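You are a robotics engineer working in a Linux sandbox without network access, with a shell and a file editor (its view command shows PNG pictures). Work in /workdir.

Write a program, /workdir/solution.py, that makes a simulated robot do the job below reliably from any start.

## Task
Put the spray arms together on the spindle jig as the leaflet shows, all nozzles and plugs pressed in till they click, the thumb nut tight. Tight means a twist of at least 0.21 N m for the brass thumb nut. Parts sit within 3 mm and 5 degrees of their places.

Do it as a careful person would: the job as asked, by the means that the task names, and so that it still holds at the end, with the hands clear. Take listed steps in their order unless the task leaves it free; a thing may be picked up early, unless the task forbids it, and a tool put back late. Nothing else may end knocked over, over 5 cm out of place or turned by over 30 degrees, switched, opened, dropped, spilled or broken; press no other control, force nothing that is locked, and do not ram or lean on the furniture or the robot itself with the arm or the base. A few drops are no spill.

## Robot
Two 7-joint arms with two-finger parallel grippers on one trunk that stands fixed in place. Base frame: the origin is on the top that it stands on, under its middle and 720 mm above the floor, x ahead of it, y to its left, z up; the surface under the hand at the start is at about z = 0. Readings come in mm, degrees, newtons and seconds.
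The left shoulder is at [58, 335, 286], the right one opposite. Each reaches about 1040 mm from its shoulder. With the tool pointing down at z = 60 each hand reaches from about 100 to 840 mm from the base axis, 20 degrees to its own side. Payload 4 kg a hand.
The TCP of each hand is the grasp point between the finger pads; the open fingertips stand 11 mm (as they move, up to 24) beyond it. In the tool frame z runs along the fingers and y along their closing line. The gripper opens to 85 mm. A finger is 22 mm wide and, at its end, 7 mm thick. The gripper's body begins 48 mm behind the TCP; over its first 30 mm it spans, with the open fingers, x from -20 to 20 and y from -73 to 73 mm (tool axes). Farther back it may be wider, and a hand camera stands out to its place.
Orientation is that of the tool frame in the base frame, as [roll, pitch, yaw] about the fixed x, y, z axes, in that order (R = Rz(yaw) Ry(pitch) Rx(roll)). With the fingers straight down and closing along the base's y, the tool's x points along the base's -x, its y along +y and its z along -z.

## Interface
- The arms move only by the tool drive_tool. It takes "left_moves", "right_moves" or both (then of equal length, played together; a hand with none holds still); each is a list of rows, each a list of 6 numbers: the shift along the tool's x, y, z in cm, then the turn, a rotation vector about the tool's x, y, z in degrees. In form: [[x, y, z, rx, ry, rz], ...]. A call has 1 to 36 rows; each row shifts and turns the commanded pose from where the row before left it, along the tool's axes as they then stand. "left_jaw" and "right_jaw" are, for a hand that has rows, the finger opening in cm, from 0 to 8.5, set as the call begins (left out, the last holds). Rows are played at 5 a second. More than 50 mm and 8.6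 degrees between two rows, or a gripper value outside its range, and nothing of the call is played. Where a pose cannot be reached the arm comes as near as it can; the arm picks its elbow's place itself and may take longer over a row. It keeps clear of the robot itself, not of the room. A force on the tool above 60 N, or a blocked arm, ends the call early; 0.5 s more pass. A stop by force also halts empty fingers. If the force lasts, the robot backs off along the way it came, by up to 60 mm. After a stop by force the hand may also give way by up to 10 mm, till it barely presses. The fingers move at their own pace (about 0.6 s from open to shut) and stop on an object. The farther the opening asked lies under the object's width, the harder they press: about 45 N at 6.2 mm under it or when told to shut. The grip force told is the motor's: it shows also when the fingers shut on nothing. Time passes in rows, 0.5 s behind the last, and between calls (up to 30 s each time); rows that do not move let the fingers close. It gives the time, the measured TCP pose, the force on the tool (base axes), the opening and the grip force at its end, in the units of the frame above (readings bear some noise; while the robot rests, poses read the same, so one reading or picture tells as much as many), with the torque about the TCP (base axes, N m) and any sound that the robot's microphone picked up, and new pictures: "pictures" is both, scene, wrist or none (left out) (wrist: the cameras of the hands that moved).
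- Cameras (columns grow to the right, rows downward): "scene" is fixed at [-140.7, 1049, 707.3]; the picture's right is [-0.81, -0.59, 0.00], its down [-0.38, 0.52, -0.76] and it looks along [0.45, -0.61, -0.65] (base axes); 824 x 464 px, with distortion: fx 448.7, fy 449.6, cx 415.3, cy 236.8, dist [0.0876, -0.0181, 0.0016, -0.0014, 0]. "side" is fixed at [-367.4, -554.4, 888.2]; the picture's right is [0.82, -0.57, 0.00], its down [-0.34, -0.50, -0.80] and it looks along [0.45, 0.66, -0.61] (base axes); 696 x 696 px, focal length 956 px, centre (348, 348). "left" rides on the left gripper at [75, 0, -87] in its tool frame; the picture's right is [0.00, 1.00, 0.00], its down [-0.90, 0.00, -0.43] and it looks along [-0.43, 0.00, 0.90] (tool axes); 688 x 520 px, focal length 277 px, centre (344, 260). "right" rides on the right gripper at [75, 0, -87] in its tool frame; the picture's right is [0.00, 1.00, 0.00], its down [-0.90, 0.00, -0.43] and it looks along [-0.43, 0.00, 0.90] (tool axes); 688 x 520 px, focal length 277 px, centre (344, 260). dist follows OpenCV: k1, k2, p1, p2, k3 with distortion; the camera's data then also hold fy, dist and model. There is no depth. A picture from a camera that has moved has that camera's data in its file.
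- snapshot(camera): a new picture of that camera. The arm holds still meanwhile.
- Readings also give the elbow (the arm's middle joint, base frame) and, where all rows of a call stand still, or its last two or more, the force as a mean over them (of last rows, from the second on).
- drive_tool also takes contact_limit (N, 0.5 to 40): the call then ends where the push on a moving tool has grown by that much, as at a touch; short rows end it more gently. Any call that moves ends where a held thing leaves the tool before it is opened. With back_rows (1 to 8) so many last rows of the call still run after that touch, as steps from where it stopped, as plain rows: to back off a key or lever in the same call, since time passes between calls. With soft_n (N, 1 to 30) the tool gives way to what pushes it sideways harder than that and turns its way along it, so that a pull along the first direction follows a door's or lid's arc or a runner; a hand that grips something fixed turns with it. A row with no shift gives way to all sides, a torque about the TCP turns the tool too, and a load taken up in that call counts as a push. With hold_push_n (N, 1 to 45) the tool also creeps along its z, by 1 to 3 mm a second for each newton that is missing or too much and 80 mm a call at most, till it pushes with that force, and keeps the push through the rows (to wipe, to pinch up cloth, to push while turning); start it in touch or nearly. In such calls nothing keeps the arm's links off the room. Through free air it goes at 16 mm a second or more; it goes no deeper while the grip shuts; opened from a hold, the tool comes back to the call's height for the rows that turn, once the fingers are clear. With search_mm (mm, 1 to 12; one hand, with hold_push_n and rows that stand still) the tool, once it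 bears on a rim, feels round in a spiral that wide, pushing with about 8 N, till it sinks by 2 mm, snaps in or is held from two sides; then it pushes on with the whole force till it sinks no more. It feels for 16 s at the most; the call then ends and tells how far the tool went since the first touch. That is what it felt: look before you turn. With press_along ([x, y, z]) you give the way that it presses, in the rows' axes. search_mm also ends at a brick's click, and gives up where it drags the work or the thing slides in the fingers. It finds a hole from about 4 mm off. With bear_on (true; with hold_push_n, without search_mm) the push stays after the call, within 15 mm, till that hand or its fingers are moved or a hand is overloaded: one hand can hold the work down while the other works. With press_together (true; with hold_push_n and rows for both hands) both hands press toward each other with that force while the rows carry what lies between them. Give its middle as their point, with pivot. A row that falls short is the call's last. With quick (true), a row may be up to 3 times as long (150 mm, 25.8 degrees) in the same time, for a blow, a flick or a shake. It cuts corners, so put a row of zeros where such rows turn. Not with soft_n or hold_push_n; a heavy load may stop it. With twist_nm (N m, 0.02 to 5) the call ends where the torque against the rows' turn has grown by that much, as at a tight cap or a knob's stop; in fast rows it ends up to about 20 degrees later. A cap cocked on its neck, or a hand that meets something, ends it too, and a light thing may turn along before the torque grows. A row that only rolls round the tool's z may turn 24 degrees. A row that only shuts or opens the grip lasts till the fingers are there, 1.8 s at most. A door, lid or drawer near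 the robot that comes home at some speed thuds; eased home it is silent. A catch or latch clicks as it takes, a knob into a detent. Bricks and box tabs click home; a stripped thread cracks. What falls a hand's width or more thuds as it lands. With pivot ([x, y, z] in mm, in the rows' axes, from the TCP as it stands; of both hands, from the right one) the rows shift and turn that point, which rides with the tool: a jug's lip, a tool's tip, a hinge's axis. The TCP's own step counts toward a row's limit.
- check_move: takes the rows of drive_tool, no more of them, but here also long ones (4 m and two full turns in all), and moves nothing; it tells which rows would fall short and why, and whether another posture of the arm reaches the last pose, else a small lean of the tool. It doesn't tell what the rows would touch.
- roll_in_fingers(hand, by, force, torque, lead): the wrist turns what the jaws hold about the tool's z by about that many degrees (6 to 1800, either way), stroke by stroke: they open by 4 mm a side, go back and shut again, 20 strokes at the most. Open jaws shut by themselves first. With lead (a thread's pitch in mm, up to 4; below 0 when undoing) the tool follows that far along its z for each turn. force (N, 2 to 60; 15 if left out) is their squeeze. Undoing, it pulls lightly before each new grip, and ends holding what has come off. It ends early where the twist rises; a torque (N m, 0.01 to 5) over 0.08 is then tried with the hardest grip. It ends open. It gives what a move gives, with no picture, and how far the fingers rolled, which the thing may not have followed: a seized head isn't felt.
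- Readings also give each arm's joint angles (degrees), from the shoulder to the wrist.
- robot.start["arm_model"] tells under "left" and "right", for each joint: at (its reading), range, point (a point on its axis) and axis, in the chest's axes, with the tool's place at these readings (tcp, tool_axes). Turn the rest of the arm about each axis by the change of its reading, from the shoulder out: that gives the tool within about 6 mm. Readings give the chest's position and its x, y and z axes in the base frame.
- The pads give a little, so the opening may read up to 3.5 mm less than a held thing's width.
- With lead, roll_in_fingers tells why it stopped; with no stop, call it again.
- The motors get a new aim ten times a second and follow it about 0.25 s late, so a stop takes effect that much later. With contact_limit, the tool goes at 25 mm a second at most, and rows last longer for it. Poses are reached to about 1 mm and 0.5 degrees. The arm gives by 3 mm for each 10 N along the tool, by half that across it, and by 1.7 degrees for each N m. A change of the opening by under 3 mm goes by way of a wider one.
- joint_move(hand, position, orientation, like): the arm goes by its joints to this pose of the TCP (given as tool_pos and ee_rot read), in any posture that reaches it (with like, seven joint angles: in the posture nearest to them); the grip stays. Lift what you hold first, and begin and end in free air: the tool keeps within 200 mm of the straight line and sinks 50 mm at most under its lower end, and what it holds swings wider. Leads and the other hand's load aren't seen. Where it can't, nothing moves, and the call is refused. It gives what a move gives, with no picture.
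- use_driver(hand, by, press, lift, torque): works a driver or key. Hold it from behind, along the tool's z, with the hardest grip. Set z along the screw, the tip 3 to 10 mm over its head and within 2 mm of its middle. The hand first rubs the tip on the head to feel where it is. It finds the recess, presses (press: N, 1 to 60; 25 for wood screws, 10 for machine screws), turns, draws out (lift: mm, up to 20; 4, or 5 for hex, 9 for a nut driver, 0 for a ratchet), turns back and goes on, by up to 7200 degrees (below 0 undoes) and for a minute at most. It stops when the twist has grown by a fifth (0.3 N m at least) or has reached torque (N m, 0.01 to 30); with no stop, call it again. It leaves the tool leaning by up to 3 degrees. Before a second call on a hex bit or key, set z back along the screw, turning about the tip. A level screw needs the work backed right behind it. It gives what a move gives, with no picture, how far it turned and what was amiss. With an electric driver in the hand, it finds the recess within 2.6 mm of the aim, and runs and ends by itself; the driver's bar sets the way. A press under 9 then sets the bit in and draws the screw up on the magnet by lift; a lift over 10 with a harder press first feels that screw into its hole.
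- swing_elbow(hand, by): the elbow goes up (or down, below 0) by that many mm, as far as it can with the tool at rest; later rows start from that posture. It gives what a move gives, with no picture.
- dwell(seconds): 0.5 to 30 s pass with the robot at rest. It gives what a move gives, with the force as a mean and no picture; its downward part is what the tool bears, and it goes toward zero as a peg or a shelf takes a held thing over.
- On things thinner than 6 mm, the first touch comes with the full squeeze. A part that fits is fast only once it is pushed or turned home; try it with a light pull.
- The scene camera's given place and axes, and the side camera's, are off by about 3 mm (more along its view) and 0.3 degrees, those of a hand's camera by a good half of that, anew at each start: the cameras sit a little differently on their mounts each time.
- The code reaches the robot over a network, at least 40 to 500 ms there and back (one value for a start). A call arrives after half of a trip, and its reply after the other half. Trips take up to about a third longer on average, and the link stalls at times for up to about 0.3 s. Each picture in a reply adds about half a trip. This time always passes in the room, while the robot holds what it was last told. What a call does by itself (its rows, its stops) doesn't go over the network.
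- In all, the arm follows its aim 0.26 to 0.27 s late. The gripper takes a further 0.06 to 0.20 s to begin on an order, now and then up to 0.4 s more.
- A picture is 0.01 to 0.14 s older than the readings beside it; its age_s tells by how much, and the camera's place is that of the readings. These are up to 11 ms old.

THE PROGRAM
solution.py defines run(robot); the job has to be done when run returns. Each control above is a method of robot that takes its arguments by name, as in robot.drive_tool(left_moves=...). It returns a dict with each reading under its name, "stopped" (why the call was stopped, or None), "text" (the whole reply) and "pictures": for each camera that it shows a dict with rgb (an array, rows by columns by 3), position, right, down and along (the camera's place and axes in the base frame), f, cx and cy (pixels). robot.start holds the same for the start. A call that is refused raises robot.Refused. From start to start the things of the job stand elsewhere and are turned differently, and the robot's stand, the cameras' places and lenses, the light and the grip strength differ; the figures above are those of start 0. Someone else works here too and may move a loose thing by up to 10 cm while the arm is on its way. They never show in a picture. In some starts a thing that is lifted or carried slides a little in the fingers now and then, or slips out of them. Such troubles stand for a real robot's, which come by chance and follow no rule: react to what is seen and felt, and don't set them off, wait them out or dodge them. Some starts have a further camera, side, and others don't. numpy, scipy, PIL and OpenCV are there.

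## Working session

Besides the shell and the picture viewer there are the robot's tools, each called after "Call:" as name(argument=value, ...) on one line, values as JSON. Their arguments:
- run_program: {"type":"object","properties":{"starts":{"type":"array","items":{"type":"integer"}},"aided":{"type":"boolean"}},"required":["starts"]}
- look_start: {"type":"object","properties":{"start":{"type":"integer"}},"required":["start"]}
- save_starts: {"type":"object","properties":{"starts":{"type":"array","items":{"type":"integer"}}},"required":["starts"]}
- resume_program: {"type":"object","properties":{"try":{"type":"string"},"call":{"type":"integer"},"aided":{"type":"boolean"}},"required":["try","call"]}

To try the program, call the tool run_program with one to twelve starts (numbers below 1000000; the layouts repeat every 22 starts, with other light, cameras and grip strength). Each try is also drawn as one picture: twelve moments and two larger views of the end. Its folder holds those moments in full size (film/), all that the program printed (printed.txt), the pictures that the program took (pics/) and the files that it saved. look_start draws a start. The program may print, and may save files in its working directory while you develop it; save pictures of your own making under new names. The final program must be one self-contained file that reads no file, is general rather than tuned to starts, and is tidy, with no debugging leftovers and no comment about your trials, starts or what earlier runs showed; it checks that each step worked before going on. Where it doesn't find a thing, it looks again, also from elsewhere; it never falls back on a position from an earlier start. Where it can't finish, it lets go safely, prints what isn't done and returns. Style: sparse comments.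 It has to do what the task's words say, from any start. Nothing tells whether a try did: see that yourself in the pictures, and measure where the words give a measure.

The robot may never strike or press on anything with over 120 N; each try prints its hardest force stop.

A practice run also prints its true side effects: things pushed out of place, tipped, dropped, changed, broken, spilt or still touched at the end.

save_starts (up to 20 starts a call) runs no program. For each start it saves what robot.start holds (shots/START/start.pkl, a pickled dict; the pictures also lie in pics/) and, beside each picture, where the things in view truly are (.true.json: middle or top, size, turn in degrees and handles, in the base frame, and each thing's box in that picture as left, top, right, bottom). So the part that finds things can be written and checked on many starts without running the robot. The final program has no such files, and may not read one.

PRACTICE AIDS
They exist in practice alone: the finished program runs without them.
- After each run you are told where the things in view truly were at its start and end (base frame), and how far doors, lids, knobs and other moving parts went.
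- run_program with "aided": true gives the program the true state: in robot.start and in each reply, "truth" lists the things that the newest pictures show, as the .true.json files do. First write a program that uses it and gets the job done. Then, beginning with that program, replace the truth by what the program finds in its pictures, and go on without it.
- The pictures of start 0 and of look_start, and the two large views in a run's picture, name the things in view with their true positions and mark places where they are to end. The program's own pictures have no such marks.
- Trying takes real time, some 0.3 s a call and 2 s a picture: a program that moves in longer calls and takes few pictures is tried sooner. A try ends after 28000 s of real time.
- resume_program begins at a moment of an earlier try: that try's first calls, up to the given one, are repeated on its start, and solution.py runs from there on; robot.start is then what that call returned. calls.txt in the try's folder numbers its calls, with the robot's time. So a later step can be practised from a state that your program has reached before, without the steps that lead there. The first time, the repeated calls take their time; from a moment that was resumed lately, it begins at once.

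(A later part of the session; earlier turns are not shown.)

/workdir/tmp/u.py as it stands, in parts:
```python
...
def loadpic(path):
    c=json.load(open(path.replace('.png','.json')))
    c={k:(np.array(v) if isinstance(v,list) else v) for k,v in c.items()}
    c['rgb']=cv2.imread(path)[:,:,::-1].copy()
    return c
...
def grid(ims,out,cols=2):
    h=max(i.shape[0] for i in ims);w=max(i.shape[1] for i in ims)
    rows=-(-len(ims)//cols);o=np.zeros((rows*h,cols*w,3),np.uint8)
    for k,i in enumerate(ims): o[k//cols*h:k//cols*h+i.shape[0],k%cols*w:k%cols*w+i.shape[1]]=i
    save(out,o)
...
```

```bash
cd /workdir && ls -la . src tmp runs | head -150
```

```text
.:
total 60
drwxr-xr-x  8 agent agent  4096 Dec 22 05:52 .
drwxr-xr-x 22 root  root   4096 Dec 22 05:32 ..
-rw-r--r--  1 agent agent  1826 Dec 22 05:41 lib0.py
-rw-r--r--  1 agent agent  2986 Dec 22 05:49 lib1.py
drwxr-xr-x  2 agent agent  4096 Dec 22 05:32 pics
drwxr-xr-x 18 agent agent  4096 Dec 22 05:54 runs
drwxr-xr-x 24 agent agent  4096 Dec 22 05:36 shots
-rw-r--r--  1 agent agent 11496 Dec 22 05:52 solution.py
drwxr-xr-x  2 agent agent  4096 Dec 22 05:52 src
drwxr-xr-x  3 agent agent  4096 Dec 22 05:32 start0
-rw-r--r--  1 agent agent  2169 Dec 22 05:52 survey0.py
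drwxr-xr-x  2 agent agent  4096 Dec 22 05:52 tmp

runs:
total 72
drwxr-xr-x 18 agent agent 4096 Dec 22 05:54 .
drwxr-xr-x  8 agent agent 4096 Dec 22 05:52 ..
drwxr-xr-x  4 agent agent 4096 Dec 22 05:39 003_start0
drwxr-xr-x  4 agent agent 4096 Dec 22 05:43 004_start0
drwxr-xr-x  4 agent agent 4096 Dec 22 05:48 005_start0
drwxr-xr-x  4 agent agent 4096 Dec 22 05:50 006_start0
drwxr-xr-x  4 agent agent 4096 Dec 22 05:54 007_start0
drwxr-xr-x  4 agent agent 4096 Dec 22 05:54 007_start1
drwxr-xr-x  4 agent agent 4096 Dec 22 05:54 007_start11
drwxr-xr-x  4 agent agent 4096 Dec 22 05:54 007_start12
drwxr-xr-x  4 agent agent 4096 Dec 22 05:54 007_start2
drwxr-xr-x  4 agent agent 4096 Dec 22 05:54 007_start21
drwxr-xr-x  4 agent agent 4096 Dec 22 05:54 007_start3
drwxr-xr-x  4 agent agent 4096 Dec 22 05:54 007_start4
drwxr-xr-x  4 agent agent 4096 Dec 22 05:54 007_start5
drwxr-xr-x  4 agent agent 4096 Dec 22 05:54 007_start6
drwxr-xr-x  4 agent agent 4096 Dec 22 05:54 007_start7
drwxr-xr-x  4 agent agent 4096 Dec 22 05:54 007_start9

src:
total 20
drwxr-xr-x 2 agent agent 4096 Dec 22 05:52 .
drwxr-xr-x 8 agent agent 4096 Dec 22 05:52 ..
-rw-r--r-- 1 agent agent 1484 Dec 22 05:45 a_base.py
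-rw-r--r-- 1 agent agent 7843 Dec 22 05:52 d_plan.py

tmp:
total 17600
drwxr-xr-x 2 agent agent    4096 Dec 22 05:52 .
drwxr-xr-x 8 agent agent    4096 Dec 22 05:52 ..
-rw-r--r-- 1 agent agent 1896017 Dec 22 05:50 a.png
-rw-r--r-- 1 agent agent 1640102 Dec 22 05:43 b.png
-rw-r--r-- 1 agent agent    3397 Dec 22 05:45 efit.py
-rw-r--r-- 1 agent agent     988 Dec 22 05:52 fake.py
-rw-r--r-- 1 agent agent    1216 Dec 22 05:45 fj.py
-rw-r--r-- 1 agent agent    1914 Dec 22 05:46 fp.py
-rw-r--r-- 1 agent agent     810 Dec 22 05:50 g.py
-rw-r--r-- 1 agent agent    1101 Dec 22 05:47 kin.py
-rw-r--r-- 1 agent agent 3015732 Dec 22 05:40 leaf.png
-rw-r--r-- 1 agent agent     714 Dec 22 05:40 leaf.py
-rw-r--r-- 1 agent agent 3107169 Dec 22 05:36 m0.png
-rw-r--r-- 1 agent agent 3155047 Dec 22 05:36 m12.png
-rw-r--r-- 1 agent agent 2078666 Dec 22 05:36 m18.png
-rw-r--r-- 1 agent agent 3071707 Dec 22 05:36 m6.png
-rw-r--r-- 1 agent agent     736 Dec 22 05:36 mont.py
-rw-r--r-- 1 agent agent    3009 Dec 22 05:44 u.py
```

```bash
cd /workdir && cat src/a_base.py src/d_plan.py survey0.py
```

```text
"""Assemble the spray arm set on its spindle jig, in the leaflet's order (mm, degrees, N)."""
import itertools

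import cv2
import numpy as np
from scipy import ndimage
from scipy.spatial.transform import Rotation

EX, EY, UP = np.eye(3)


def turn(vector):
    return Rotation.from_rotvec(vector, degrees=True).as_matrix()


def turn_of(matrix):
    return Rotation.from_matrix(matrix).as_rotvec(degrees=True)


def about_z(angle):
    c, s = np.cos(np.radians(angle)), np.sin(np.radians(angle))
    return np.array([[c, -s, 0], [s, c, 0], [0, 0, 1]])


def about_y(angle):
    c, s = np.cos(np.radians(angle)), np.sin(np.radians(angle))
    return np.array([[c, 0, s], [0, 1, 0], [-s, 0, c]])


def tool_axes(yaw, tilt=0.0):
    """Fingers down; the camera looks toward yaw, and a tilt above 0 leans the fingers that way."""
    return about_z(yaw) @ about_y(-tilt) @ np.diag([-1.0, 1.0, -1.0])


def heading(vector):
    return np.degrees(np.arctan2(vector[1], vector[0]))


def wrap(angle, period=360):
    return (angle + period / 2) % period - period / 2


def norm(vector):
    return np.linalg.norm(vector, axis=-1)


def at_height(point, z):
    return np.array([point[0], point[1], z], float)


def circle(radius, z, centre=(0, 0), count=32):
    a = np.arange(count) * 2 * np.pi / count
    return np.c_[centre[0] + radius * np.cos(a), centre[1] + radius * np.sin(a), np.full(count, z)]


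def box(xs, ys, zs):
    return np.array(list(itertools.product(xs, ys, zs)), float)


# ---------------------------------------------------------------- reach and clearance

UPPER_ARM, FOREARM, HAND_LENGTH = 420.8, 314.3, 309.5
SHOULDER = {"left": np.array([60.0, 330.0, 286.0]), "right": np.array([60.0, -330.0, 286.0])}
JOINT_SIGNS = {"left": np.ones(7), "right": np.array([-1, 1, -1, 1, -1, 1, -1])}
JOINT_LOW = np.array([-165, -110, -1, 16, -150, 12, -160])
JOINT_HIGH = np.array([165, 110, 1, 141.5, 150, 112, 160])


def all_tool_axes(poses):
    """Tool axes for poses given as rows of x, y, z, yaw, tilt."""
    angles = np.c_[poses[:, 3], -poses[:, 4]]
    return Rotation.from_euler("ZY", angles, degrees=True).as_matrix() * [-1, 1, -1]


def postures(side, poses):
    """Elbow-up joint angles (signs of the left arm), elbows and wrists."""
    axes = all_tool_axes(poses)
    wrist = poses[:, :3] - HAND_LENGTH * axes[:, :, 2]
    w = wrist - SHOULDER[side]
    cosine = (norm(w) ** 2 - UPPER_ARM ** 2 - FOREARM ** 2) / (2 * UPPER_ARM * FOREARM)
    bend = np.arccos(np.clip(cosine, -1, 1))
    swing = np.arctan2(w[:, 1], w[:, 0])
    lean = np.arctan2(norm(w[:, :2]), w[:, 2]) - np.arctan2(FOREARM * np.sin(bend), UPPER_ARM + FOREARM * np.cos(bend))
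    forearm = Rotation.from_euler("ZY", np.c_[swing, lean + bend]).as_matrix()
    m = forearm.transpose(0, 2, 1) @ axes * [-1, -1, 1]
    joints = np.degrees(np.c_[-swing, lean, 0 * lean, bend, np.arctan2(m[:, 1, 2], m[:, 0, 2]),
                              np.arccos(np.clip(m[:, 2, 2], -1, 1)), np.arctan2(m[:, 2, 1], -m[:, 2, 0])])
    upper = np.c_[np.sin(lean) * np.cos(swing), np.sin(lean) * np.sin(swing), np.cos(lean)]
    return joints, SHOULDER[side] + UPPER_ARM * upper, wrist


def joint_room(joints):
    return np.minimum(joints - JOINT_LOW, JOINT_HIGH - joints)[:, [0, 1, 3, 4, 5, 6]].min(1)


def finger_reach(gap):
    """How far the fingertips stand beyond the TCP."""
    return np.sqrt(57.1 ** 2 - (gap / 2 - 4.9) ** 2) - 32.8


def hand_balls(gap):
    """Balls (x, y, z, radius) that cover the hand, in the tool frame."""
    g, tip = gap / 2, finger_reach(gap)
    balls = [(0, 0, z, r) for z, r in ((-125, 50), (-165, 48), (-210, 50), (-260, 54))]
    balls += [(82, 0, -97, 27), (55, 0, -112, 17), (-44, 0, -92, 24), (-44, 0, -110, 24)]
    balls += [(58, y, -151, 32) for y in (-28, 0, 28)]
    balls += [(x, y, z, 12) for x in (-9, 9) for y in (-12, 0, 12) for z in (-58, -75, -92)]
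    for s in (-1, 1):
        balls += [(x, s * y, tip - z, 0) for x in (-11, 0, 11) for y in (g, g + 8.5) for z in (0, 8, 17, 27)]
        knuckle, elbow = np.array([g + 13, tip - 42]), np.array([52 + 0.25 * g, -66 - 0.4 * g])
        for t, x in itertools.product((0, 0.3, 0.65, 1), (-7, 7)):
            y, z = knuckle + t * (elbow - knuckle)
            balls.append((x, s * y, z, 11 + 3 * t))
        balls += [(0, s * 35, -85, 22), (0, s * (g + 24), tip - 50, 12)]
    return np.array(balls, float)


def block(centre, half, axes=np.eye(3), rounding=0.0):
    return np.r_[centre, half, axes.ravel(), rounding]


def post(place, radius, low, high):
    return block(at_height(place, (low + high) / 2), (radius, radius, (high - low) / 2), rounding=radius)


def rod(a, b, radius):
    along = (b - a) / norm(b - a)
    axes = Rotation.align_vectors([along], [UP])[0].as_matrix()
    return block((a + b) / 2, (radius, radius, norm(b - a) / 2 + 0.6 * radius), axes, radius)


def distances(points, blocks):
    """Signed distance from each point to the nearest of the blocks."""
    nearest = np.full(points.shape[:-1], 500.0)
    for b in blocks:
        q = np.abs((points - b[:3]) @ b[6:15].reshape(3, 3)) - b[3:6]
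        qx, qy, qz = q[..., 0] + b[15], q[..., 1] + b[15], q[..., 2]
        flat = np.hypot(np.maximum(qx, 0), np.maximum(qy, 0)) + np.minimum(np.maximum(qx, qy), 0) - b[15]
        d = np.hypot(np.maximum(flat, 0), np.maximum(qz, 0)) + np.minimum(np.maximum(flat, qz), 0)
        nearest = np.minimum(nearest, d)
    return nearest


ROBOT_FIXTURES = [
    post(SHOULDER["left"], 52, 0, 340), post(SHOULDER["right"], 52, 0, 340), post((0, 0), 54, 0, 60),
    block((-15, 0, 90), (95, 38, 34), rounding=20),
    rod(np.array([-5.0, 0, 120]), np.array([-260.0, 0, 800]), 28),
]


def clearance(side, poses, balls, blocks):
    """Least distance of the hand, its load and the arm from the blocks, for each pose."""
    points = poses[:, None, :3] + balls[:, :3] @ all_tool_axes(poses).transpose(0, 2, 1)
    hand = (distances(points, blocks) - balls[:, 3]).min(1)
    _, elbow, wrist = postures(side, poses)
    links = np.stack([wrist + t * (elbow - wrist) for t in (0, 0.25, 0.5, 0.75, 1)]
                     + [(2 * elbow + SHOULDER[side]) / 3], 1)
    tall = [b for b in blocks if b[2] + b[3:6].max() > 150]
    return np.minimum(hand, distances(links, tall).min(1) - 65)


def to_polar(side, pose):
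    """Bearing and radius about the shoulder, height, yaw clear of the last joint's stop, tilt."""
    offset = pose[:3] - SHOULDER[side]
    bearing = heading(offset)
    twist = postures(side, pose[None])[0][0, 6]
    return np.array([bearing, norm(offset[:2]), pose[2], wrap(pose[3] - bearing + 180 + twist) - twist, pose[4]])


def from_polar(side, rows):
    bearing = np.radians(rows[:, 0])
    x, y = SHOULDER[side][:2, None] + rows[:, 1] * [np.cos(bearing), np.sin(bearing)]
    return np.c_[x, y, rows[:, 2], rows[:, 0] + rows[:, 3] + 180, rows[:, 4]]


def polar_path(side, corners):
    """Poses along the corners, spaced to fit the rows of one drive."""
    legs = [np.linspace(a, b, 25)[1:] for a, b in zip(corners, corners[1:])]
    fine = from_polar(side, np.vstack([corners[0]] + legs))
    steps = np.diff(fine, axis=0)
    run = np.r_[0, np.cumsum(np.maximum(norm(steps[:, :3]) / 44, norm(steps[:, 3:]) / 7.8) + 1e-9)]
    marks = np.linspace(0, run[-1], max(2, int(np.ceil(run[-1])) + 1))
    return np.array([np.interp(marks, run, column) for column in fine.T]).T


def find_path(side, start, goal, balls, blocks):
    """A clear way between two poses, or None."""
    a, b = to_polar(side, start), to_polar(side, goal)
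    ends = np.array([start, goal])
    end_clear = clearance(side, ends, balls, blocks) - 1
    end_room = np.minimum(joint_room(postures(side, ends)[0]) - 1.5, 0)

    def is_clear(path):
        fine = np.vstack([path, (path[1:] + path[:-1]) / 2])
        joints = postures(side, path)[0]
        if joint_room(joints).min() < end_room.min() or np.abs(np.diff(joints, axis=0)).max() > 40:
            return False
        wanted = np.minimum(14, (end_clear + 0.15 * norm(fine[:, None, :3] - ends[:, :3])).min(1))
        return (clearance(side, fine, balls, blocks) >= wanted).all()

    def raised(row, height, radius, share, other):
        via = row.copy()
        via[2] = max(row[2], height)
        via[1] = row[1] if radius is None else radius
        via[[0, 3, 4]] += share * (other - row)[[0, 3, 4]]
        return via

    options = [[a, b]]
    for height, radius, share in itertools.product((110, 150, 190, 240, 320), (None, 420, 320), (0, 0.2)):
        options.append([a, raised(a, height, radius, share, b), raised(b, height, radius, share, a), b])
        options.append([a, raised(a, height, radius, share, b), b])
        options.append([a, raised(b, height, radius, share, a), b])
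    for path in sorted((polar_path(side, corners) for corners in options), key=len):
        if is_clear(path):
            return path
    chance = np.random.default_rng(0)
    for _ in range(400):
        vias = [a + t * (b - a) + chance.normal(size=5) * [15, 0, 0, 35, 12] for t in (0.1, 0.9)]
        for via in vias:
            via[1:3] = chance.uniform((220, 120), (600, 360))
        path = polar_path(side, [a, a + [0, 0, chance.uniform(0, 90), 0, 0], *vias, b + [0, 0, chance.uniform(0, 90), 0, 0], b])
        if is_clear(path):
            return path
    return None
import pickle
class Hand:
    def __init__(s, robot, side):
        s.r, s.side = robot, side; s.take(robot.start)
    def take(s, o):
        s.p = np.array(o[s.side + '_tool_pos'], float)
        s.R = Rotation.from_euler('xyz', o[s.side + '_ee_rot'], degrees=True).as_matrix()
        s.q = o[s.side + '_joint angles']; s.elbow = np.array(o[s.side + '_elbow']); s.o = o
        yaw = heading(s.R[:, 1]) - 90
        z = about_z(-yaw) @ s.R[:, 2]
        s.pose = np.r_[s.p, yaw, np.degrees(np.arctan2(z[0], -z[2]))]
    def blocks(s):
        w = s.p - HAND_LENGTH * s.R[:, 2]
        return [rod(SHOULDER[s.side], s.elbow, 55), rod(s.elbow, w, 55), rod(w, s.p - 40 * s.R[:, 2], 95)]
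    def travel(s, goal, blocks, **kw):
        goal = np.array(goal, float)
        path = find_path(s.side, s.pose, goal, hand_balls(85), blocks)
        if path is None:
            print('no path', goal); return
        axes = all_tool_axes(path); axes[0] = s.R
        rows = [np.r_[axes[i].T @ (path[i + 1, :3] - path[i, :3]) / 10, turn_of(axes[i].T @ axes[i + 1])].tolist() for i in range(len(path) - 1)]
        while rows:
            o = s.r.drive_tool(**{s.side + '_moves': rows[:36]}, **(kw if len(rows) <= 36 else {})); rows = rows[36:]
        s.take(o)
        q, e, w = postures(s.side, goal[None])
        print(s.side, goal, (s.p - goal[:3]).round(1), len(path), np.round(s.q), (q[0] * JOINT_SIGNS[s.side]).round(), (s.elbow - e[0]).round(), o['t'], [l for l in o['text'].split('\n') if 'reach' in l])
def run(robot):
    L, R = Hand(robot, 'left'), Hand(robot, 'right')
    room = ROBOT_FIXTURES + [block((0, 0, 100), (2000, 2000, 140)), block((1100, 0, 0), (500, 2000, 2000)), block((0, 1400, 0), (2000, 500, 2000))]
    for g in ((400, 60, 300, -90, -10), (440, -140, 300, -90, -10), (200, -90, 300, -90, -10)):
        R.travel(g, room + L.blocks(), pictures='wrist')
    R.travel((380, -420, 300, -120, 0), room + L.blocks())
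    for g in ((130, 560, 300, -90, -10), (140, 720, 300, -90, -10), (420, 700, 300, -90, -10), (440, 500, 300, -90, -10), (380, 290, 300, -90, -10), (160, 90, 300, -110, -10)):
        L.travel(g, room + R.blocks(), pictures='wrist')
```

```bash
cd /workdir && cat tmp/u.py tmp/efit.py tmp/fj.py tmp/fp.py lib1.py tmp/fake.py
```

```text
import pickle,cv2,numpy as np,sys,json
def load(i): return pickle.load(open(f'/workdir/shots/{i}/start.pkl','rb'))
def loadpic(path):
    c=json.load(open(path.replace('.png','.json')))
    c={k:(np.array(v) if isinstance(v,list) else v) for k,v in c.items()}
    c['rgb']=cv2.imread(path)[:,:,::-1].copy()
    return c
def ray(c,u,v):
    if 'dist' in c:
        K=np.array([[c['f'],0,c['cx']],[0,c['fy'],c['cy']],[0,0,1]])
        x,y=cv2.undistortPoints(np.array([[[u,v]]],float),K,np.array(c['dist'])).ravel()
    else: x,y=(u-c['cx'])/c['f'],(v-c['cy'])/c['f']
    d=x*c['right']+y*c['down']+c['along']
    return c['position'],d/np.linalg.norm(d)
def onz(c,u,v,z):
    p,d=ray(c,u,v); return p+d*(z-p[2])/d[2]
def tri(obs):
    A=np.zeros((3,3));b=np.zeros(3)
    for c,u,v in obs:
        p,d=ray(c,u,v);M=np.eye(3)-np.outer(d,d);A+=M;b+=M@p
    return np.linalg.solve(A,b)
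def proj(c,P):
    P=np.asarray(P,float)-c['position']
    x,y,z=P@c['right'],P@c['down'],P@c['along']
    x=x/z;y=y/z
    if 'dist' in c:
        k1,k2,p1,p2,k3=c['dist'];r=x*x+y*y;s=1+k1*r+k2*r*r+k3*r**3
        x,y=x*s+2*p1*x*y+p2*(r+2*x*x),y*s+p1*(r+2*y*y)+2*p2*x*y
    return np.stack([c['cx']+c['f']*x,c['cy']+c.get('fy',c['f'])*y],-1)
def save(p,rgb,s=1):
    if s!=1: rgb=cv2.resize(rgb,None,fx=s,fy=s,interpolation=cv2.INTER_CUBIC)
    cv2.imwrite(p,np.ascontiguousarray(rgb[:,:,::-1]))
def sheet(run,names,out,cols=2,s=1,crop=None):
    ims=[]
    for n in names:
        im=loadpic(f'/workdir/runs/{run}/pics/{n}.png')['rgb']
        if crop: im=im[crop[1]:crop[3],crop[0]:crop[2]]
        im=cv2.resize(im,None,fx=s,fy=s,interpolation=cv2.INTER_CUBIC if s>1 else cv2.INTER_AREA)
        im=np.ascontiguousarray(im);cv2.putText(im,n,(3,14),0,0.5,(255,0,255),1);ims.append(im)
    grid(ims,out,cols)
def grid(ims,out,cols=2):
    h=max(i.shape[0] for i in ims);w=max(i.shape[1] for i in ims)
    rows=-(-len(ims)//cols);o=np.zeros((rows*h,cols*w,3),np.uint8)
    for k,i in enumerate(ims): o[k//cols*h:k//cols*h+i.shape[0],k%cols*w:k%cols*w+i.shape[1]]=i
    save(out,o)
def zoom(c,P,half=40,s=6,gamma=0.6,draw=None):
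    u,v=np.round(proj(c,P)).astype(int) if len(P)==3 else P
    M=np.array([[s,0,-(u-half)*s+(s-1)/2],[0,s,-(v-half)*s+(s-1)/2]],float)
    im=cv2.warpAffine(c['rgb'],M,(2*half*s,2*half*s),flags=cv2.INTER_CUBIC)
    im=(255*(im/255.)**gamma).astype(np.uint8)
    if draw is not None:
        for x,y in draw: cv2.circle(im,(int(round((x*s+M[0,2])*16)),int(round((y*s+M[1,2])*16))),12,(255,0,0),-1,cv2.LINE_AA,4)
    else:
        for k in range(-(-(u-half)//10)*10,u+half,10):
            x=int(k*s+M[0,2]);cv2.line(im,(x,0),(x,6),(255,0,255));cv2.putText(im,str(k),(x-12,17),0,0.35,(255,0,255))
        for k in range(-(-(v-half)//10)*10,v+half,10):
            y=int(k*s+M[1,2]);cv2.line(im,(0,y),(6,y),(255,0,255));cv2.putText(im,str(k),(8,y+4),0,0.35,(255,0,255))
    return im
def pic(run,n):
    import glob
    return loadpic(glob.glob(f'/workdir/runs/{run:03d}_*/pics/{n:03d}_[lr]*.png')[0])
import sys; sys.path.insert(0,'/workdir/src')
from a_base import *
from u import *
np.set_printoptions(precision=2,suppress=True,linewidth=200)
class V:
    def __init__(s,c):
        s.c=c;s.rgb=c['rgb'];s.p0=c['position'];A=np.array([c['right'],c['down'],c['along']]).T
        U,_,Vt=np.linalg.svd(A);s.A0=U@Vt
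        s.img=cv2.GaussianBlur(s.rgb.astype(np.float32),(0,0),0.6)
    def project(s,P,m):
        A=s.A0@turn(m[3:]);p=s.p0+s.A0@m[:3]
        Q=(P-p)@A
        return Q[...,:2]/np.maximum(Q[...,2:],5)*s.c['f']+[343.5,259.5]
    def free(s,uv):
        u,v=uv.T
        return (u>4)&(u<683)&(v>4)&((v<288)|((v<425)&(abs(u-344)<85)))
def hull_samples(uv,step):
    h=cv2.convexHull(uv.astype(np.float32),returnPoints=False,clockwise=False).ravel()
    a,b=h,np.roll(h,-1);L=norm(uv[b]-uv[a]);c=np.r_[0,np.cumsum(L)]
    n=int(np.clip(c[-1]/step,8,160));s=(np.arange(n)+.5)*c[-1]/n
    k=np.clip(np.searchsorted(c,s)-1,0,len(h)-1);t=(s-c[k])/np.maximum(L[k],1e-6)
    d=(uv[b]-uv[a])[k]/np.maximum(L[k],1e-6)[:,None]
    return a[k],b[k],t[:,None],np.c_[d[:,1],-d[:,0]],uv[h]
def inside(poly,uv,margin):
    d=np.roll(poly,-1,0)-poly;n=np.c_[d[:,1],-d[:,0]]/np.maximum(norm(d),1e-6)[:,None]
    return ((uv[:,None]-poly)*n).sum(2).max(1)<margin
def fit(views,model,x0,sig,reaches=(5,4,3,2,2,1.5),mount=None,msig=1,show=None):
    # model(x)-> list of (points, polarity, occluded_by_indices)
    x=np.r_[x0,np.zeros(6) if mount is None else mount].astype(float);xp=x.copy();sig=np.r_[sig,np.r_[2,2,2,.3,.3,.3]*msig]
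    for reach in reaches:
        B=model(x[:-6]);obs=[]
        for vi,v in enumerate(views):
            S=[hull_samples(v.project(b[0],x[-6:]),2.5) for b in B]
            for bi,(b,(i,j,t,n,poly)) in enumerate(zip(B,S)):
                if b[1] is None: continue
                uv=v.project(b[0][i]*(1-t)+b[0][j]*t,x[-6:]);ok=v.free(uv)
                for o in b[2]:
                    if o!=bi: ok&=~inside(S[o][4],uv,0.7)
                if not ok.any(): continue
                i,j,t,n,uv=i[ok],j[ok],t[ok],n[ok],uv[ok]
                s=np.arange(-reach-1,reach+1.01,.25);g=(uv[:,None]+s[:,None]*n[:,None]).astype(np.float32)
                pr=cv2.remap(v.img,g[...,0],g[...,1],cv2.INTER_CUBIC);d=pr[:,4:]-pr[:,:-4];s=s[2:-2]
                gr=norm(d)/1.73 if b[1]==0 else d.mean(2)*b[1]
                k=(gr*np.exp(-.5*(s/reach/1.2)**2)).argmax(1);r=np.arange(len(k));good=(k>0)&(k<len(s)-1)&(gr[r,k]>4);k=np.clip(k,1,len(s)-2)
                y0,y1,y2=gr[r,k-1],gr[r,k],gr[r,k+1];e=s[k]+.25*np.clip(.5*(y0-y2)/np.minimum(y0-2*y1+y2,-1e-3),-2,2)
                obs.append((vi,bi,i[good],j[good],t[good],n[good],(uv+e[:,None]*n)[good]))
        def res(x):
            B=model(x[:-6]);return np.concatenate([((views[vi].project(B[bi][0][i]*(1-t)+B[bi][0][j]*t,x[-6:])-q)*n).sum(1) for vi,bi,i,j,t,n,q in obs])
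        r=res(x);J=np.array([(res(x+.01*e)-r)/.01 for e in np.eye(len(x))]).T;dx=np.zeros(len(x))
        for _ in range(6):
            w=1/(1+((r+J@dx)/(reach*.25))**2)/.25
            H=J.T@(J*w[:,None])+np.diag(1/sig**2);dx=-np.linalg.solve(H,J.T@(w*r)+(x-xp)/sig**2)
        x+=dx
    r=res(x);k=0;per={}
    for o in obs: per.setdefault(o[0],[]).append(r[k:k+len(o[2])]);k+=len(o[2])
    print('median abs res per view',np.array([np.median(abs(np.concatenate(p))) for p in per.values()]))
    return x,np.sqrt(np.diag(np.linalg.inv(H)))
from efit import *
names='x y yaw a b h lowd lowt lowout lowtop hid hit hiout hitop colr colz spr spz z0'.split()
def model(x):
    X,Y,yaw,a,b,h,ld,lt,lo,lz,hd,ht,ho,hz,cr,cz,sr,sz,z0=x
    B=[circle(1,h,count=96)*[a,b,1],circle(cr,cz),np.r_[circle(sr,cz),circle(sr,sz)],np.r_[circle(5,sz),circle(5,120)]]
    for ang,d,t,o,z in ((0,hd,ht,ho,hz),(180,hd,ht,ho,hz),(90,ld,lt,lo,lz),(270,ld,lt,lo,lz)):
        xs=(d-t/2,d+t/2);R=about_z(ang).T
        B.append(box(xs,(-o,o),(h,z-9))@R)
        for s in (1,-1): B.append(np.r_[box(xs,(s*o,s*(o-5)),(z-9,z-6)),box(xs,(s*o,s*(o-1.5)),(z,))]@R)
    B=[p@about_z(yaw).T+[X,Y,z0] for p in B];n=len(B)
    return [(B[0],0,range(1,n)),(B[1],0,range(2,n)),(B[2],0,range(3,n)),(B[3],None,[])]+[(B[k],1,[2,3]+list(range(4,n))) for k in range(4,n)]
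views=[V(pic(3,k)) for k in (21,23,24,25,27)]+[V(pic(4,k)) for k in (26,27,29,30,32,33,37,52)]
x0=[294,320,0,137,156,10,125,12,20.5,39,104,12,17,85,16,18,6,97,0]
x,s=fit(views,model,x0,[5]*18+[.01])
for n,a,b in zip(names+list('xyzXYZ'),x,s): print(n,round(a,2),round(b,2),end='; ')
x1=x
print()
for v in views:
    x,s=fit([v],model,x1[:-6],[5,5,2]+[1e-4]*15+[5],mount=x1[-6:],msig=1e-4,reaches=(2,2,1.5));print(x[[0,1,2,18]])
from efit import *
mL=np.array([-.22,.9,.49,-.22,-.07,.06])
def peg(x):
    X,Y,rs,hs,rh,hh,rt,ht=x
    B=[np.r_[circle(rs-.7,0),circle(rs,.7),circle(rs,hs)],np.r_[circle(rh,hs),circle(rh,hh),circle(rt,ht)]]
    B=[p+[X,Y,0] for p in B]
    return [(B[0],0,[1]),(B[1],0,[])]
VL=[V(pic(3,k)) for k in (28,30,31,32)]
print('nozzle',fit([VL[0],VL[2],VL[3]],peg,[478,579,4.5,9,8,20,5.3,24],[3]*8,mount=mL,msig=1e-3,reaches=(3,2,2,1.5,1.5))[0][:8])
print('plug',fit(VL,peg,[429,641,6,9,10.5,23,9.7,24],[3]*5+[.1,.1,3],mount=mL,msig=1e-3,reaches=(3,2,2,1.5,1.5))[0][:8])
def ring(x):
    X,Y,r,h,ri=x
    return [(np.r_[circle(r,0),circle(r,h)]+[X,Y,0],0,[]),(circle(ri,h)+[X,Y,0],0,[])]
print('bush',fit([VL[0],VL[1],VL[3]],ring,[541,581,16,12,6.5],[3]*5,mount=mL,msig=1e-3,reaches=(3,2,2,1.5,1.5))[0][:5])
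VR=[V(pic(4,k)) for k in (42,43,44)]
x=fit(VR[:2],peg,[343,-10,3.5,8,7,19,4.5,23],[3]*8,msig=1e-3,reaches=(4,3,2,2,1.5,1.5))[0];print('rn',x)
print('sp',fit(VR[:1],peg,[479,47,5,8,9,22,8.2,23],[3]*5+[.1,.1,.1],msig=1e-3,reaches=(4,3,2,2,1.5,1.5))[0][:8])
p=tri([(VR[0].c,235,169.5),(VR[1].c,307,251)]);print(p)
print('nut',fit(VR[:2],ring,[p[0],p[1],17,p[2],5.5],[3]*5,msig=1e-3,reaches=(4,3,2,2,1.5,1.5))[0][:5])
def rect(v,c,yaw,z,m,S=4.5,L=165,W=28):
    a,b=np.meshgrid(np.arange(-L*S,L*S)/S,np.arange(-W*S,W*S)/S)
    P=np.stack([a,b,0*a+z],-1)@about_z(yaw).T+[c[0],c[1],0]
    uv=v.project(P,m).astype(np.float32);im=cv2.remap(v.rgb,uv[...,0],uv[...,1],cv2.INTER_CUBIC)
    for k in range(-160,161,10):
        x=int((k+L)*S);cv2.line(im,(x,0),(x,10),(255,0,255));cv2.putText(im,str(k),(x-12,20),0,0.35,(255,0,255))
    for k in range(-25,26,5): cv2.line(im,(0,int((k+W)*S)),(14 if k%10==0 else 7,int((k+W)*S)),(255,0,255))
    return im
grid([rect(V(pic(3,25)),(205,538),4,18,mL),rect(V(pic(3,27)),(205,538),4,18,mL),rect(V(pic(3,24)),(298,86),-8,15,mL),rect(VR[2],(298,86),-8,15,np.zeros(6))],'a.png',1)
import pickle
def ik(side, p, R):
    S = np.array([60, 330 * side, 285.9]); w = p - 309.5 * R[:, 2] - S
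    a, b = 420.8, 314.3; d = norm(w)
    q4 = np.degrees(np.arccos(np.clip((d * d - a * a - b * b) / (2 * a * b), -1, 1)))
    q2 = np.degrees(np.arctan2(norm(w[:2]), w[2]) - np.arctan2(b * np.sin(np.radians(q4)), a + b * np.cos(np.radians(q4))))
    M = (about_z(heading(w)) @ about_y(q2 + q4)).T @ R @ np.diag([-1, -1, 1])
    q = np.array([-heading(w), q2, 0, q4, heading(M[:, 2]), np.degrees(np.arccos(M[2, 2])), heading([-M[2, 0], M[2, 1]])])
    return q * [side, 1, side, 1, side, 1, side]
LOG = []
class Hand:
    def __init__(s, robot, name):
        s.r, s.n = robot, name; s.side = 1 if name == 'left' else -1
        s.take(robot.start)
    def take(s, o, tag='', p=None, R=None):
        s.o = o
        s.p = np.array(o[s.n + '_tool_pos'], float)
        s.R = Rotation.from_euler('xyz', o[s.n + '_ee_rot'], degrees=True).as_matrix()
        s.f = np.array(o[s.n + '_ft_force']); s.gap = o[s.n + '_finger_gap']; s.q = o[s.n + '_joint angles']
        if tag:
            print(tag, s.n[0], s.p, '' if p is None else (s.p - p).round(1), '' if R is None else turn_of(s.R @ R.T).round(1), 'F', s.f, 'gap', s.gap, o[s.n + '_grasp_force'], np.round(s.q).astype(int), o['stopped'] or '', o['t'])
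            extra = [l for l in o['text'].split('\n') if not l.startswith(('left_', 'right_', 't:', 'chest', 'left joints', 'right joints', 'truth'))]
            if extra: print('   TEXT', extra)
        if s.n in o.get('pictures', {}):
            c = o['pictures'][s.n]
            if tag: print('   cam-tool', (s.R.T @ (c['position'] - s.p)).round(1))
        return o
    def rows(s, d, R, step=40):
        rv = turn_of(s.R.T @ R)
        n = int(max(1, np.ceil(norm(d) / step), np.ceil(norm(rv) / 8)))
        return [[float(x) for x in np.r_[(s.R @ turn(rv * i / n)).T @ d / n / 10, rv / n]] for i in range(n)]
    def go(s, p=None, R=None, step=40, rest=0, **kw):
        p = s.p if p is None else np.array(p, float); R = s.R if R is None else R
        rows = s.rows(p - s.p, R, step) + [[0] * 6] * rest
        if 'jaw' in kw: kw[s.n + '_jaw'] = kw.pop('jaw') / 10
        return s.take(s.r.drive_tool(**{s.n + '_moves': rows}, **kw), 'go', p, R)
    def shift(s, d, **kw): return s.go(s.p + d, **kw)
    def settle(s, p, R, tol=0.5):
        p = np.array(p, float)
        for i in range(4):
            if norm(s.p - p) < tol and norm(turn_of(s.R @ R.T)) < 0.4: break
            s.go(p, R)
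    def jm(s, p, R):
        p = np.array(p, float); q = ik(s.side, p, R); print('like', q.round())
        return s.take(s.r.joint_move(hand=s.n, position=p.tolist(), orientation=Rotation.from_matrix(R).as_euler('xyz', degrees=True).tolist(), like=q.tolist()), 'jm', p, R)
    def snap(s):
        c = s.r.snapshot(camera=s.n)['pictures'][s.n]; print('   snap', s.n, (s.R.T @ (c['position'] - s.p)).round(1), (c['position'] - s.p - s.R @ [75, 0, -87]).round(1)); return c
import sys,pickle,numpy as np,runpy
from scipy.spatial.transform import Rotation
g=runpy.run_path('/workdir/solution.py')
class Rb:
    def __init__(s,i): s.start=pickle.load(open(f'/workdir/shots/{i}/start.pkl','rb'));s.o=dict(s.start)
    def drive_tool(s,**kw):
        for h in ('left','right'):
            if h+'_moves' in kw:
                p=np.array(s.o[h+'_tool_pos']);R=Rotation.from_euler('xyz',s.o[h+'_ee_rot'],degrees=True).as_matrix()
                for r in kw[h+'_moves']:
                    assert np.linalg.norm(r[:3])<5 and np.linalg.norm(r[3:])<8.6,r
                    p=p+R@r[:3]*10;R=R@g['turn'](r[3:])
                s.o[h+'_tool_pos']=p;s.o[h+'_ee_rot']=Rotation.from_matrix(R).as_euler('xyz',degrees=True)
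                yaw=g['heading'](R[:,1])-90;z=g['about_z'](-yaw)@R[:,2]
                s.o[h+'_elbow']=g['postures'](h,np.r_[p,yaw,np.degrees(np.arctan2(z[0],-z[2]))][None])[1][0]
        return dict(s.o)
for i in sys.argv[1:]: g['run'](Rb(int(i)))
```

```bash
cd /workdir/tmp && ls ../runs/007_start0 ../runs/007_start0/pics && python -c "
from u import *
import glob
for s in (0,):
    fs=sorted(glob.glob(f'../runs/007_start{s}/pics/*.png'))
    print(fs)
    ims=[loadpic(f)['rgb'] for f in fs if not '/000_' in f]
    grid(ims,'a.png',3)
"; cat ../shots/0/pics/*scene.true.json | head -c 2500
```

```text
../runs/007_start0:
calls.txt
film
film.png
pics
printed.txt
solution.py

../runs/007_start0/pics:
000_left.json
000_left.png
000_right.json
000_right.png
000_scene.json
000_scene.png
000_side.json
000_side.png
001_right.json
001_right.png
002_right.json
002_right.png
004_right.json
004_right.png
007_left.json
007_left.png
008_left.json
008_left.png
010_left.json
010_left.png
011_left.json
011_left.png
013_left.json
013_left.png
014_left.json
014_left.png
['../runs/007_start0/pics/000_left.png', '../runs/007_start0/pics/000_right.png', '../runs/007_start0/pics/000_scene.png', '../runs/007_start0/pics/000_side.png', '../runs/007_start0/pics/001_right.png', '../runs/007_start0/pics/002_right.png', '../runs/007_start0/pics/004_right.png', '../runs/007_start0/pics/007_left.png', '../runs/007_start0/pics/008_left.png', '../runs/007_start0/pics/010_left.png', '../runs/007_start0/pics/011_left.png', '../runs/007_start0/pics/013_left.png', '../runs/007_start0/pics/014_left.png']
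{"time_s": 0.0, "things": [{"name": "wash arm", "centre": [205.0, 538.0, 9.0], "size": [312.0, 44.0, 18.0], "yaw": 4.0, "tilt": 0, "foot_top_z": [0.0, 18.0], "box": [362, 266, 501, 341]}, {"name": "rinse arm", "centre": [298.0, 86.0, 8.0], "size": [268.0, 36.0, 15.0], "yaw": -8.0, "tilt": 0, "foot_top_z": [0.0, 15.0], "box": [454, 164, 529, 207]}, {"name": "bearing bush", "centre": [541.0, 581.0, 6.0], "size": [32.0, 32.0, 12.0], "yaw": -140.0, "tilt": 0, "foot_top_z": [0.0, 12.0], "box": [290, 242, 305, 255]}, {"name": "spacer sleeve", "centre": [609.0, 636.0, 14.0], "size": [24.0, 24.0, 28.0], "yaw": -97.0, "tilt": 0, "foot_top_z": [0.0, 28.0]}, {"name": "thrust ring", "centre": [385.0, 10.0, 5.0], "size": [28.0, 28.0, 9.0], "yaw": 40.0, "tilt": 0, "foot_top_z": [0.0, 9.0], "box": [474, 161, 484, 169]}, {"name": "wash nozzle", "centre": [49.0, 638.0, 12.0], "size": [16.0, 16.0, 24.0], "yaw": -171.0, "tilt": 0, "foot_top_z": [0.0, 24.0], "box": [462, 368, 472, 381]}, {"name": "wash nozzle", "centre": [478.0, 579.0, 12.0], "size": [16.0, 16.0, 24.0], "yaw": 77.0, "tilt": 0, "foot_top_z": [0.0, 24.0], "box": [313, 251, 321, 262]}, {"name": "wash nozzle", "centre": [537.0, 737.0, 12.0], "size": [16.0, 16.0, 24.0], "yaw": 3.0, "tilt": 0, "foot_top_z": [0.0, 24.0]}, {"name": "large end plug", "centre": [429.0, 641.0, 12.0], "size": [21.0, 21.0, 24.0], "yaw": -106.0, "tilt": 0, "foot_top_z": [0.0, 24.0], "box": [306, 275, 318, 288]}, {"name": "wash nozzle", "centre": [118.0, 695.0, 12.0], "size": [16.0, 16.0, 24.0], "yaw": -39.0, "tilt": 0, "foot_top_z": [0.0, 24.0], "box": [411, 371, 421, 383]}, {"name": "wash nozzle", "centre": [77.0, 744.0, 12.0], "size": [16.0, 16.0, 24.0], "yaw": 91.0, "tilt": 0, "foot_top_z": [0.0, 24.0], "box": [414, 406, 423, 419]}, {"name": "wash nozzle",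 "centre": [306.0, 774.0, 12.0], "size": [16.0, 16.0, 24.0], "yaw": 154.0, "tilt": 0, "foot_top_z": [0.0, 24.0], "box": [301, 349, 311, 361]}, {"name": "large end plug", "centre": [372.0, 741.0, 12.0], "size": [21.0, 21.0, 24.0], "yaw": 174.0, "tilt": 0, "foot_top_z": [0.0, 24.0], "box": [292, 318, 301, 332]}, {"name": "rinse nozzle", "centre": [343.0, -10.0, 12.0], "size": [14.0, 14.0, 23.0], "yaw": 90.0, "tilt": 0, "foot_top_z": [0.0, 23.0], "box": [493, 160, 499, 168]}, {"name": "small end plug", "centre": [73.0, -42.0, 12.0], "size": [18.0, 18.0, 23.0], "yaw": 66.0, "tilt": 0, "foot_top_z": [0.0, 23.0], "box": [588, 184, 596, 194]}, {"name": "small end plug", "centre": [479.0, 47.0
```

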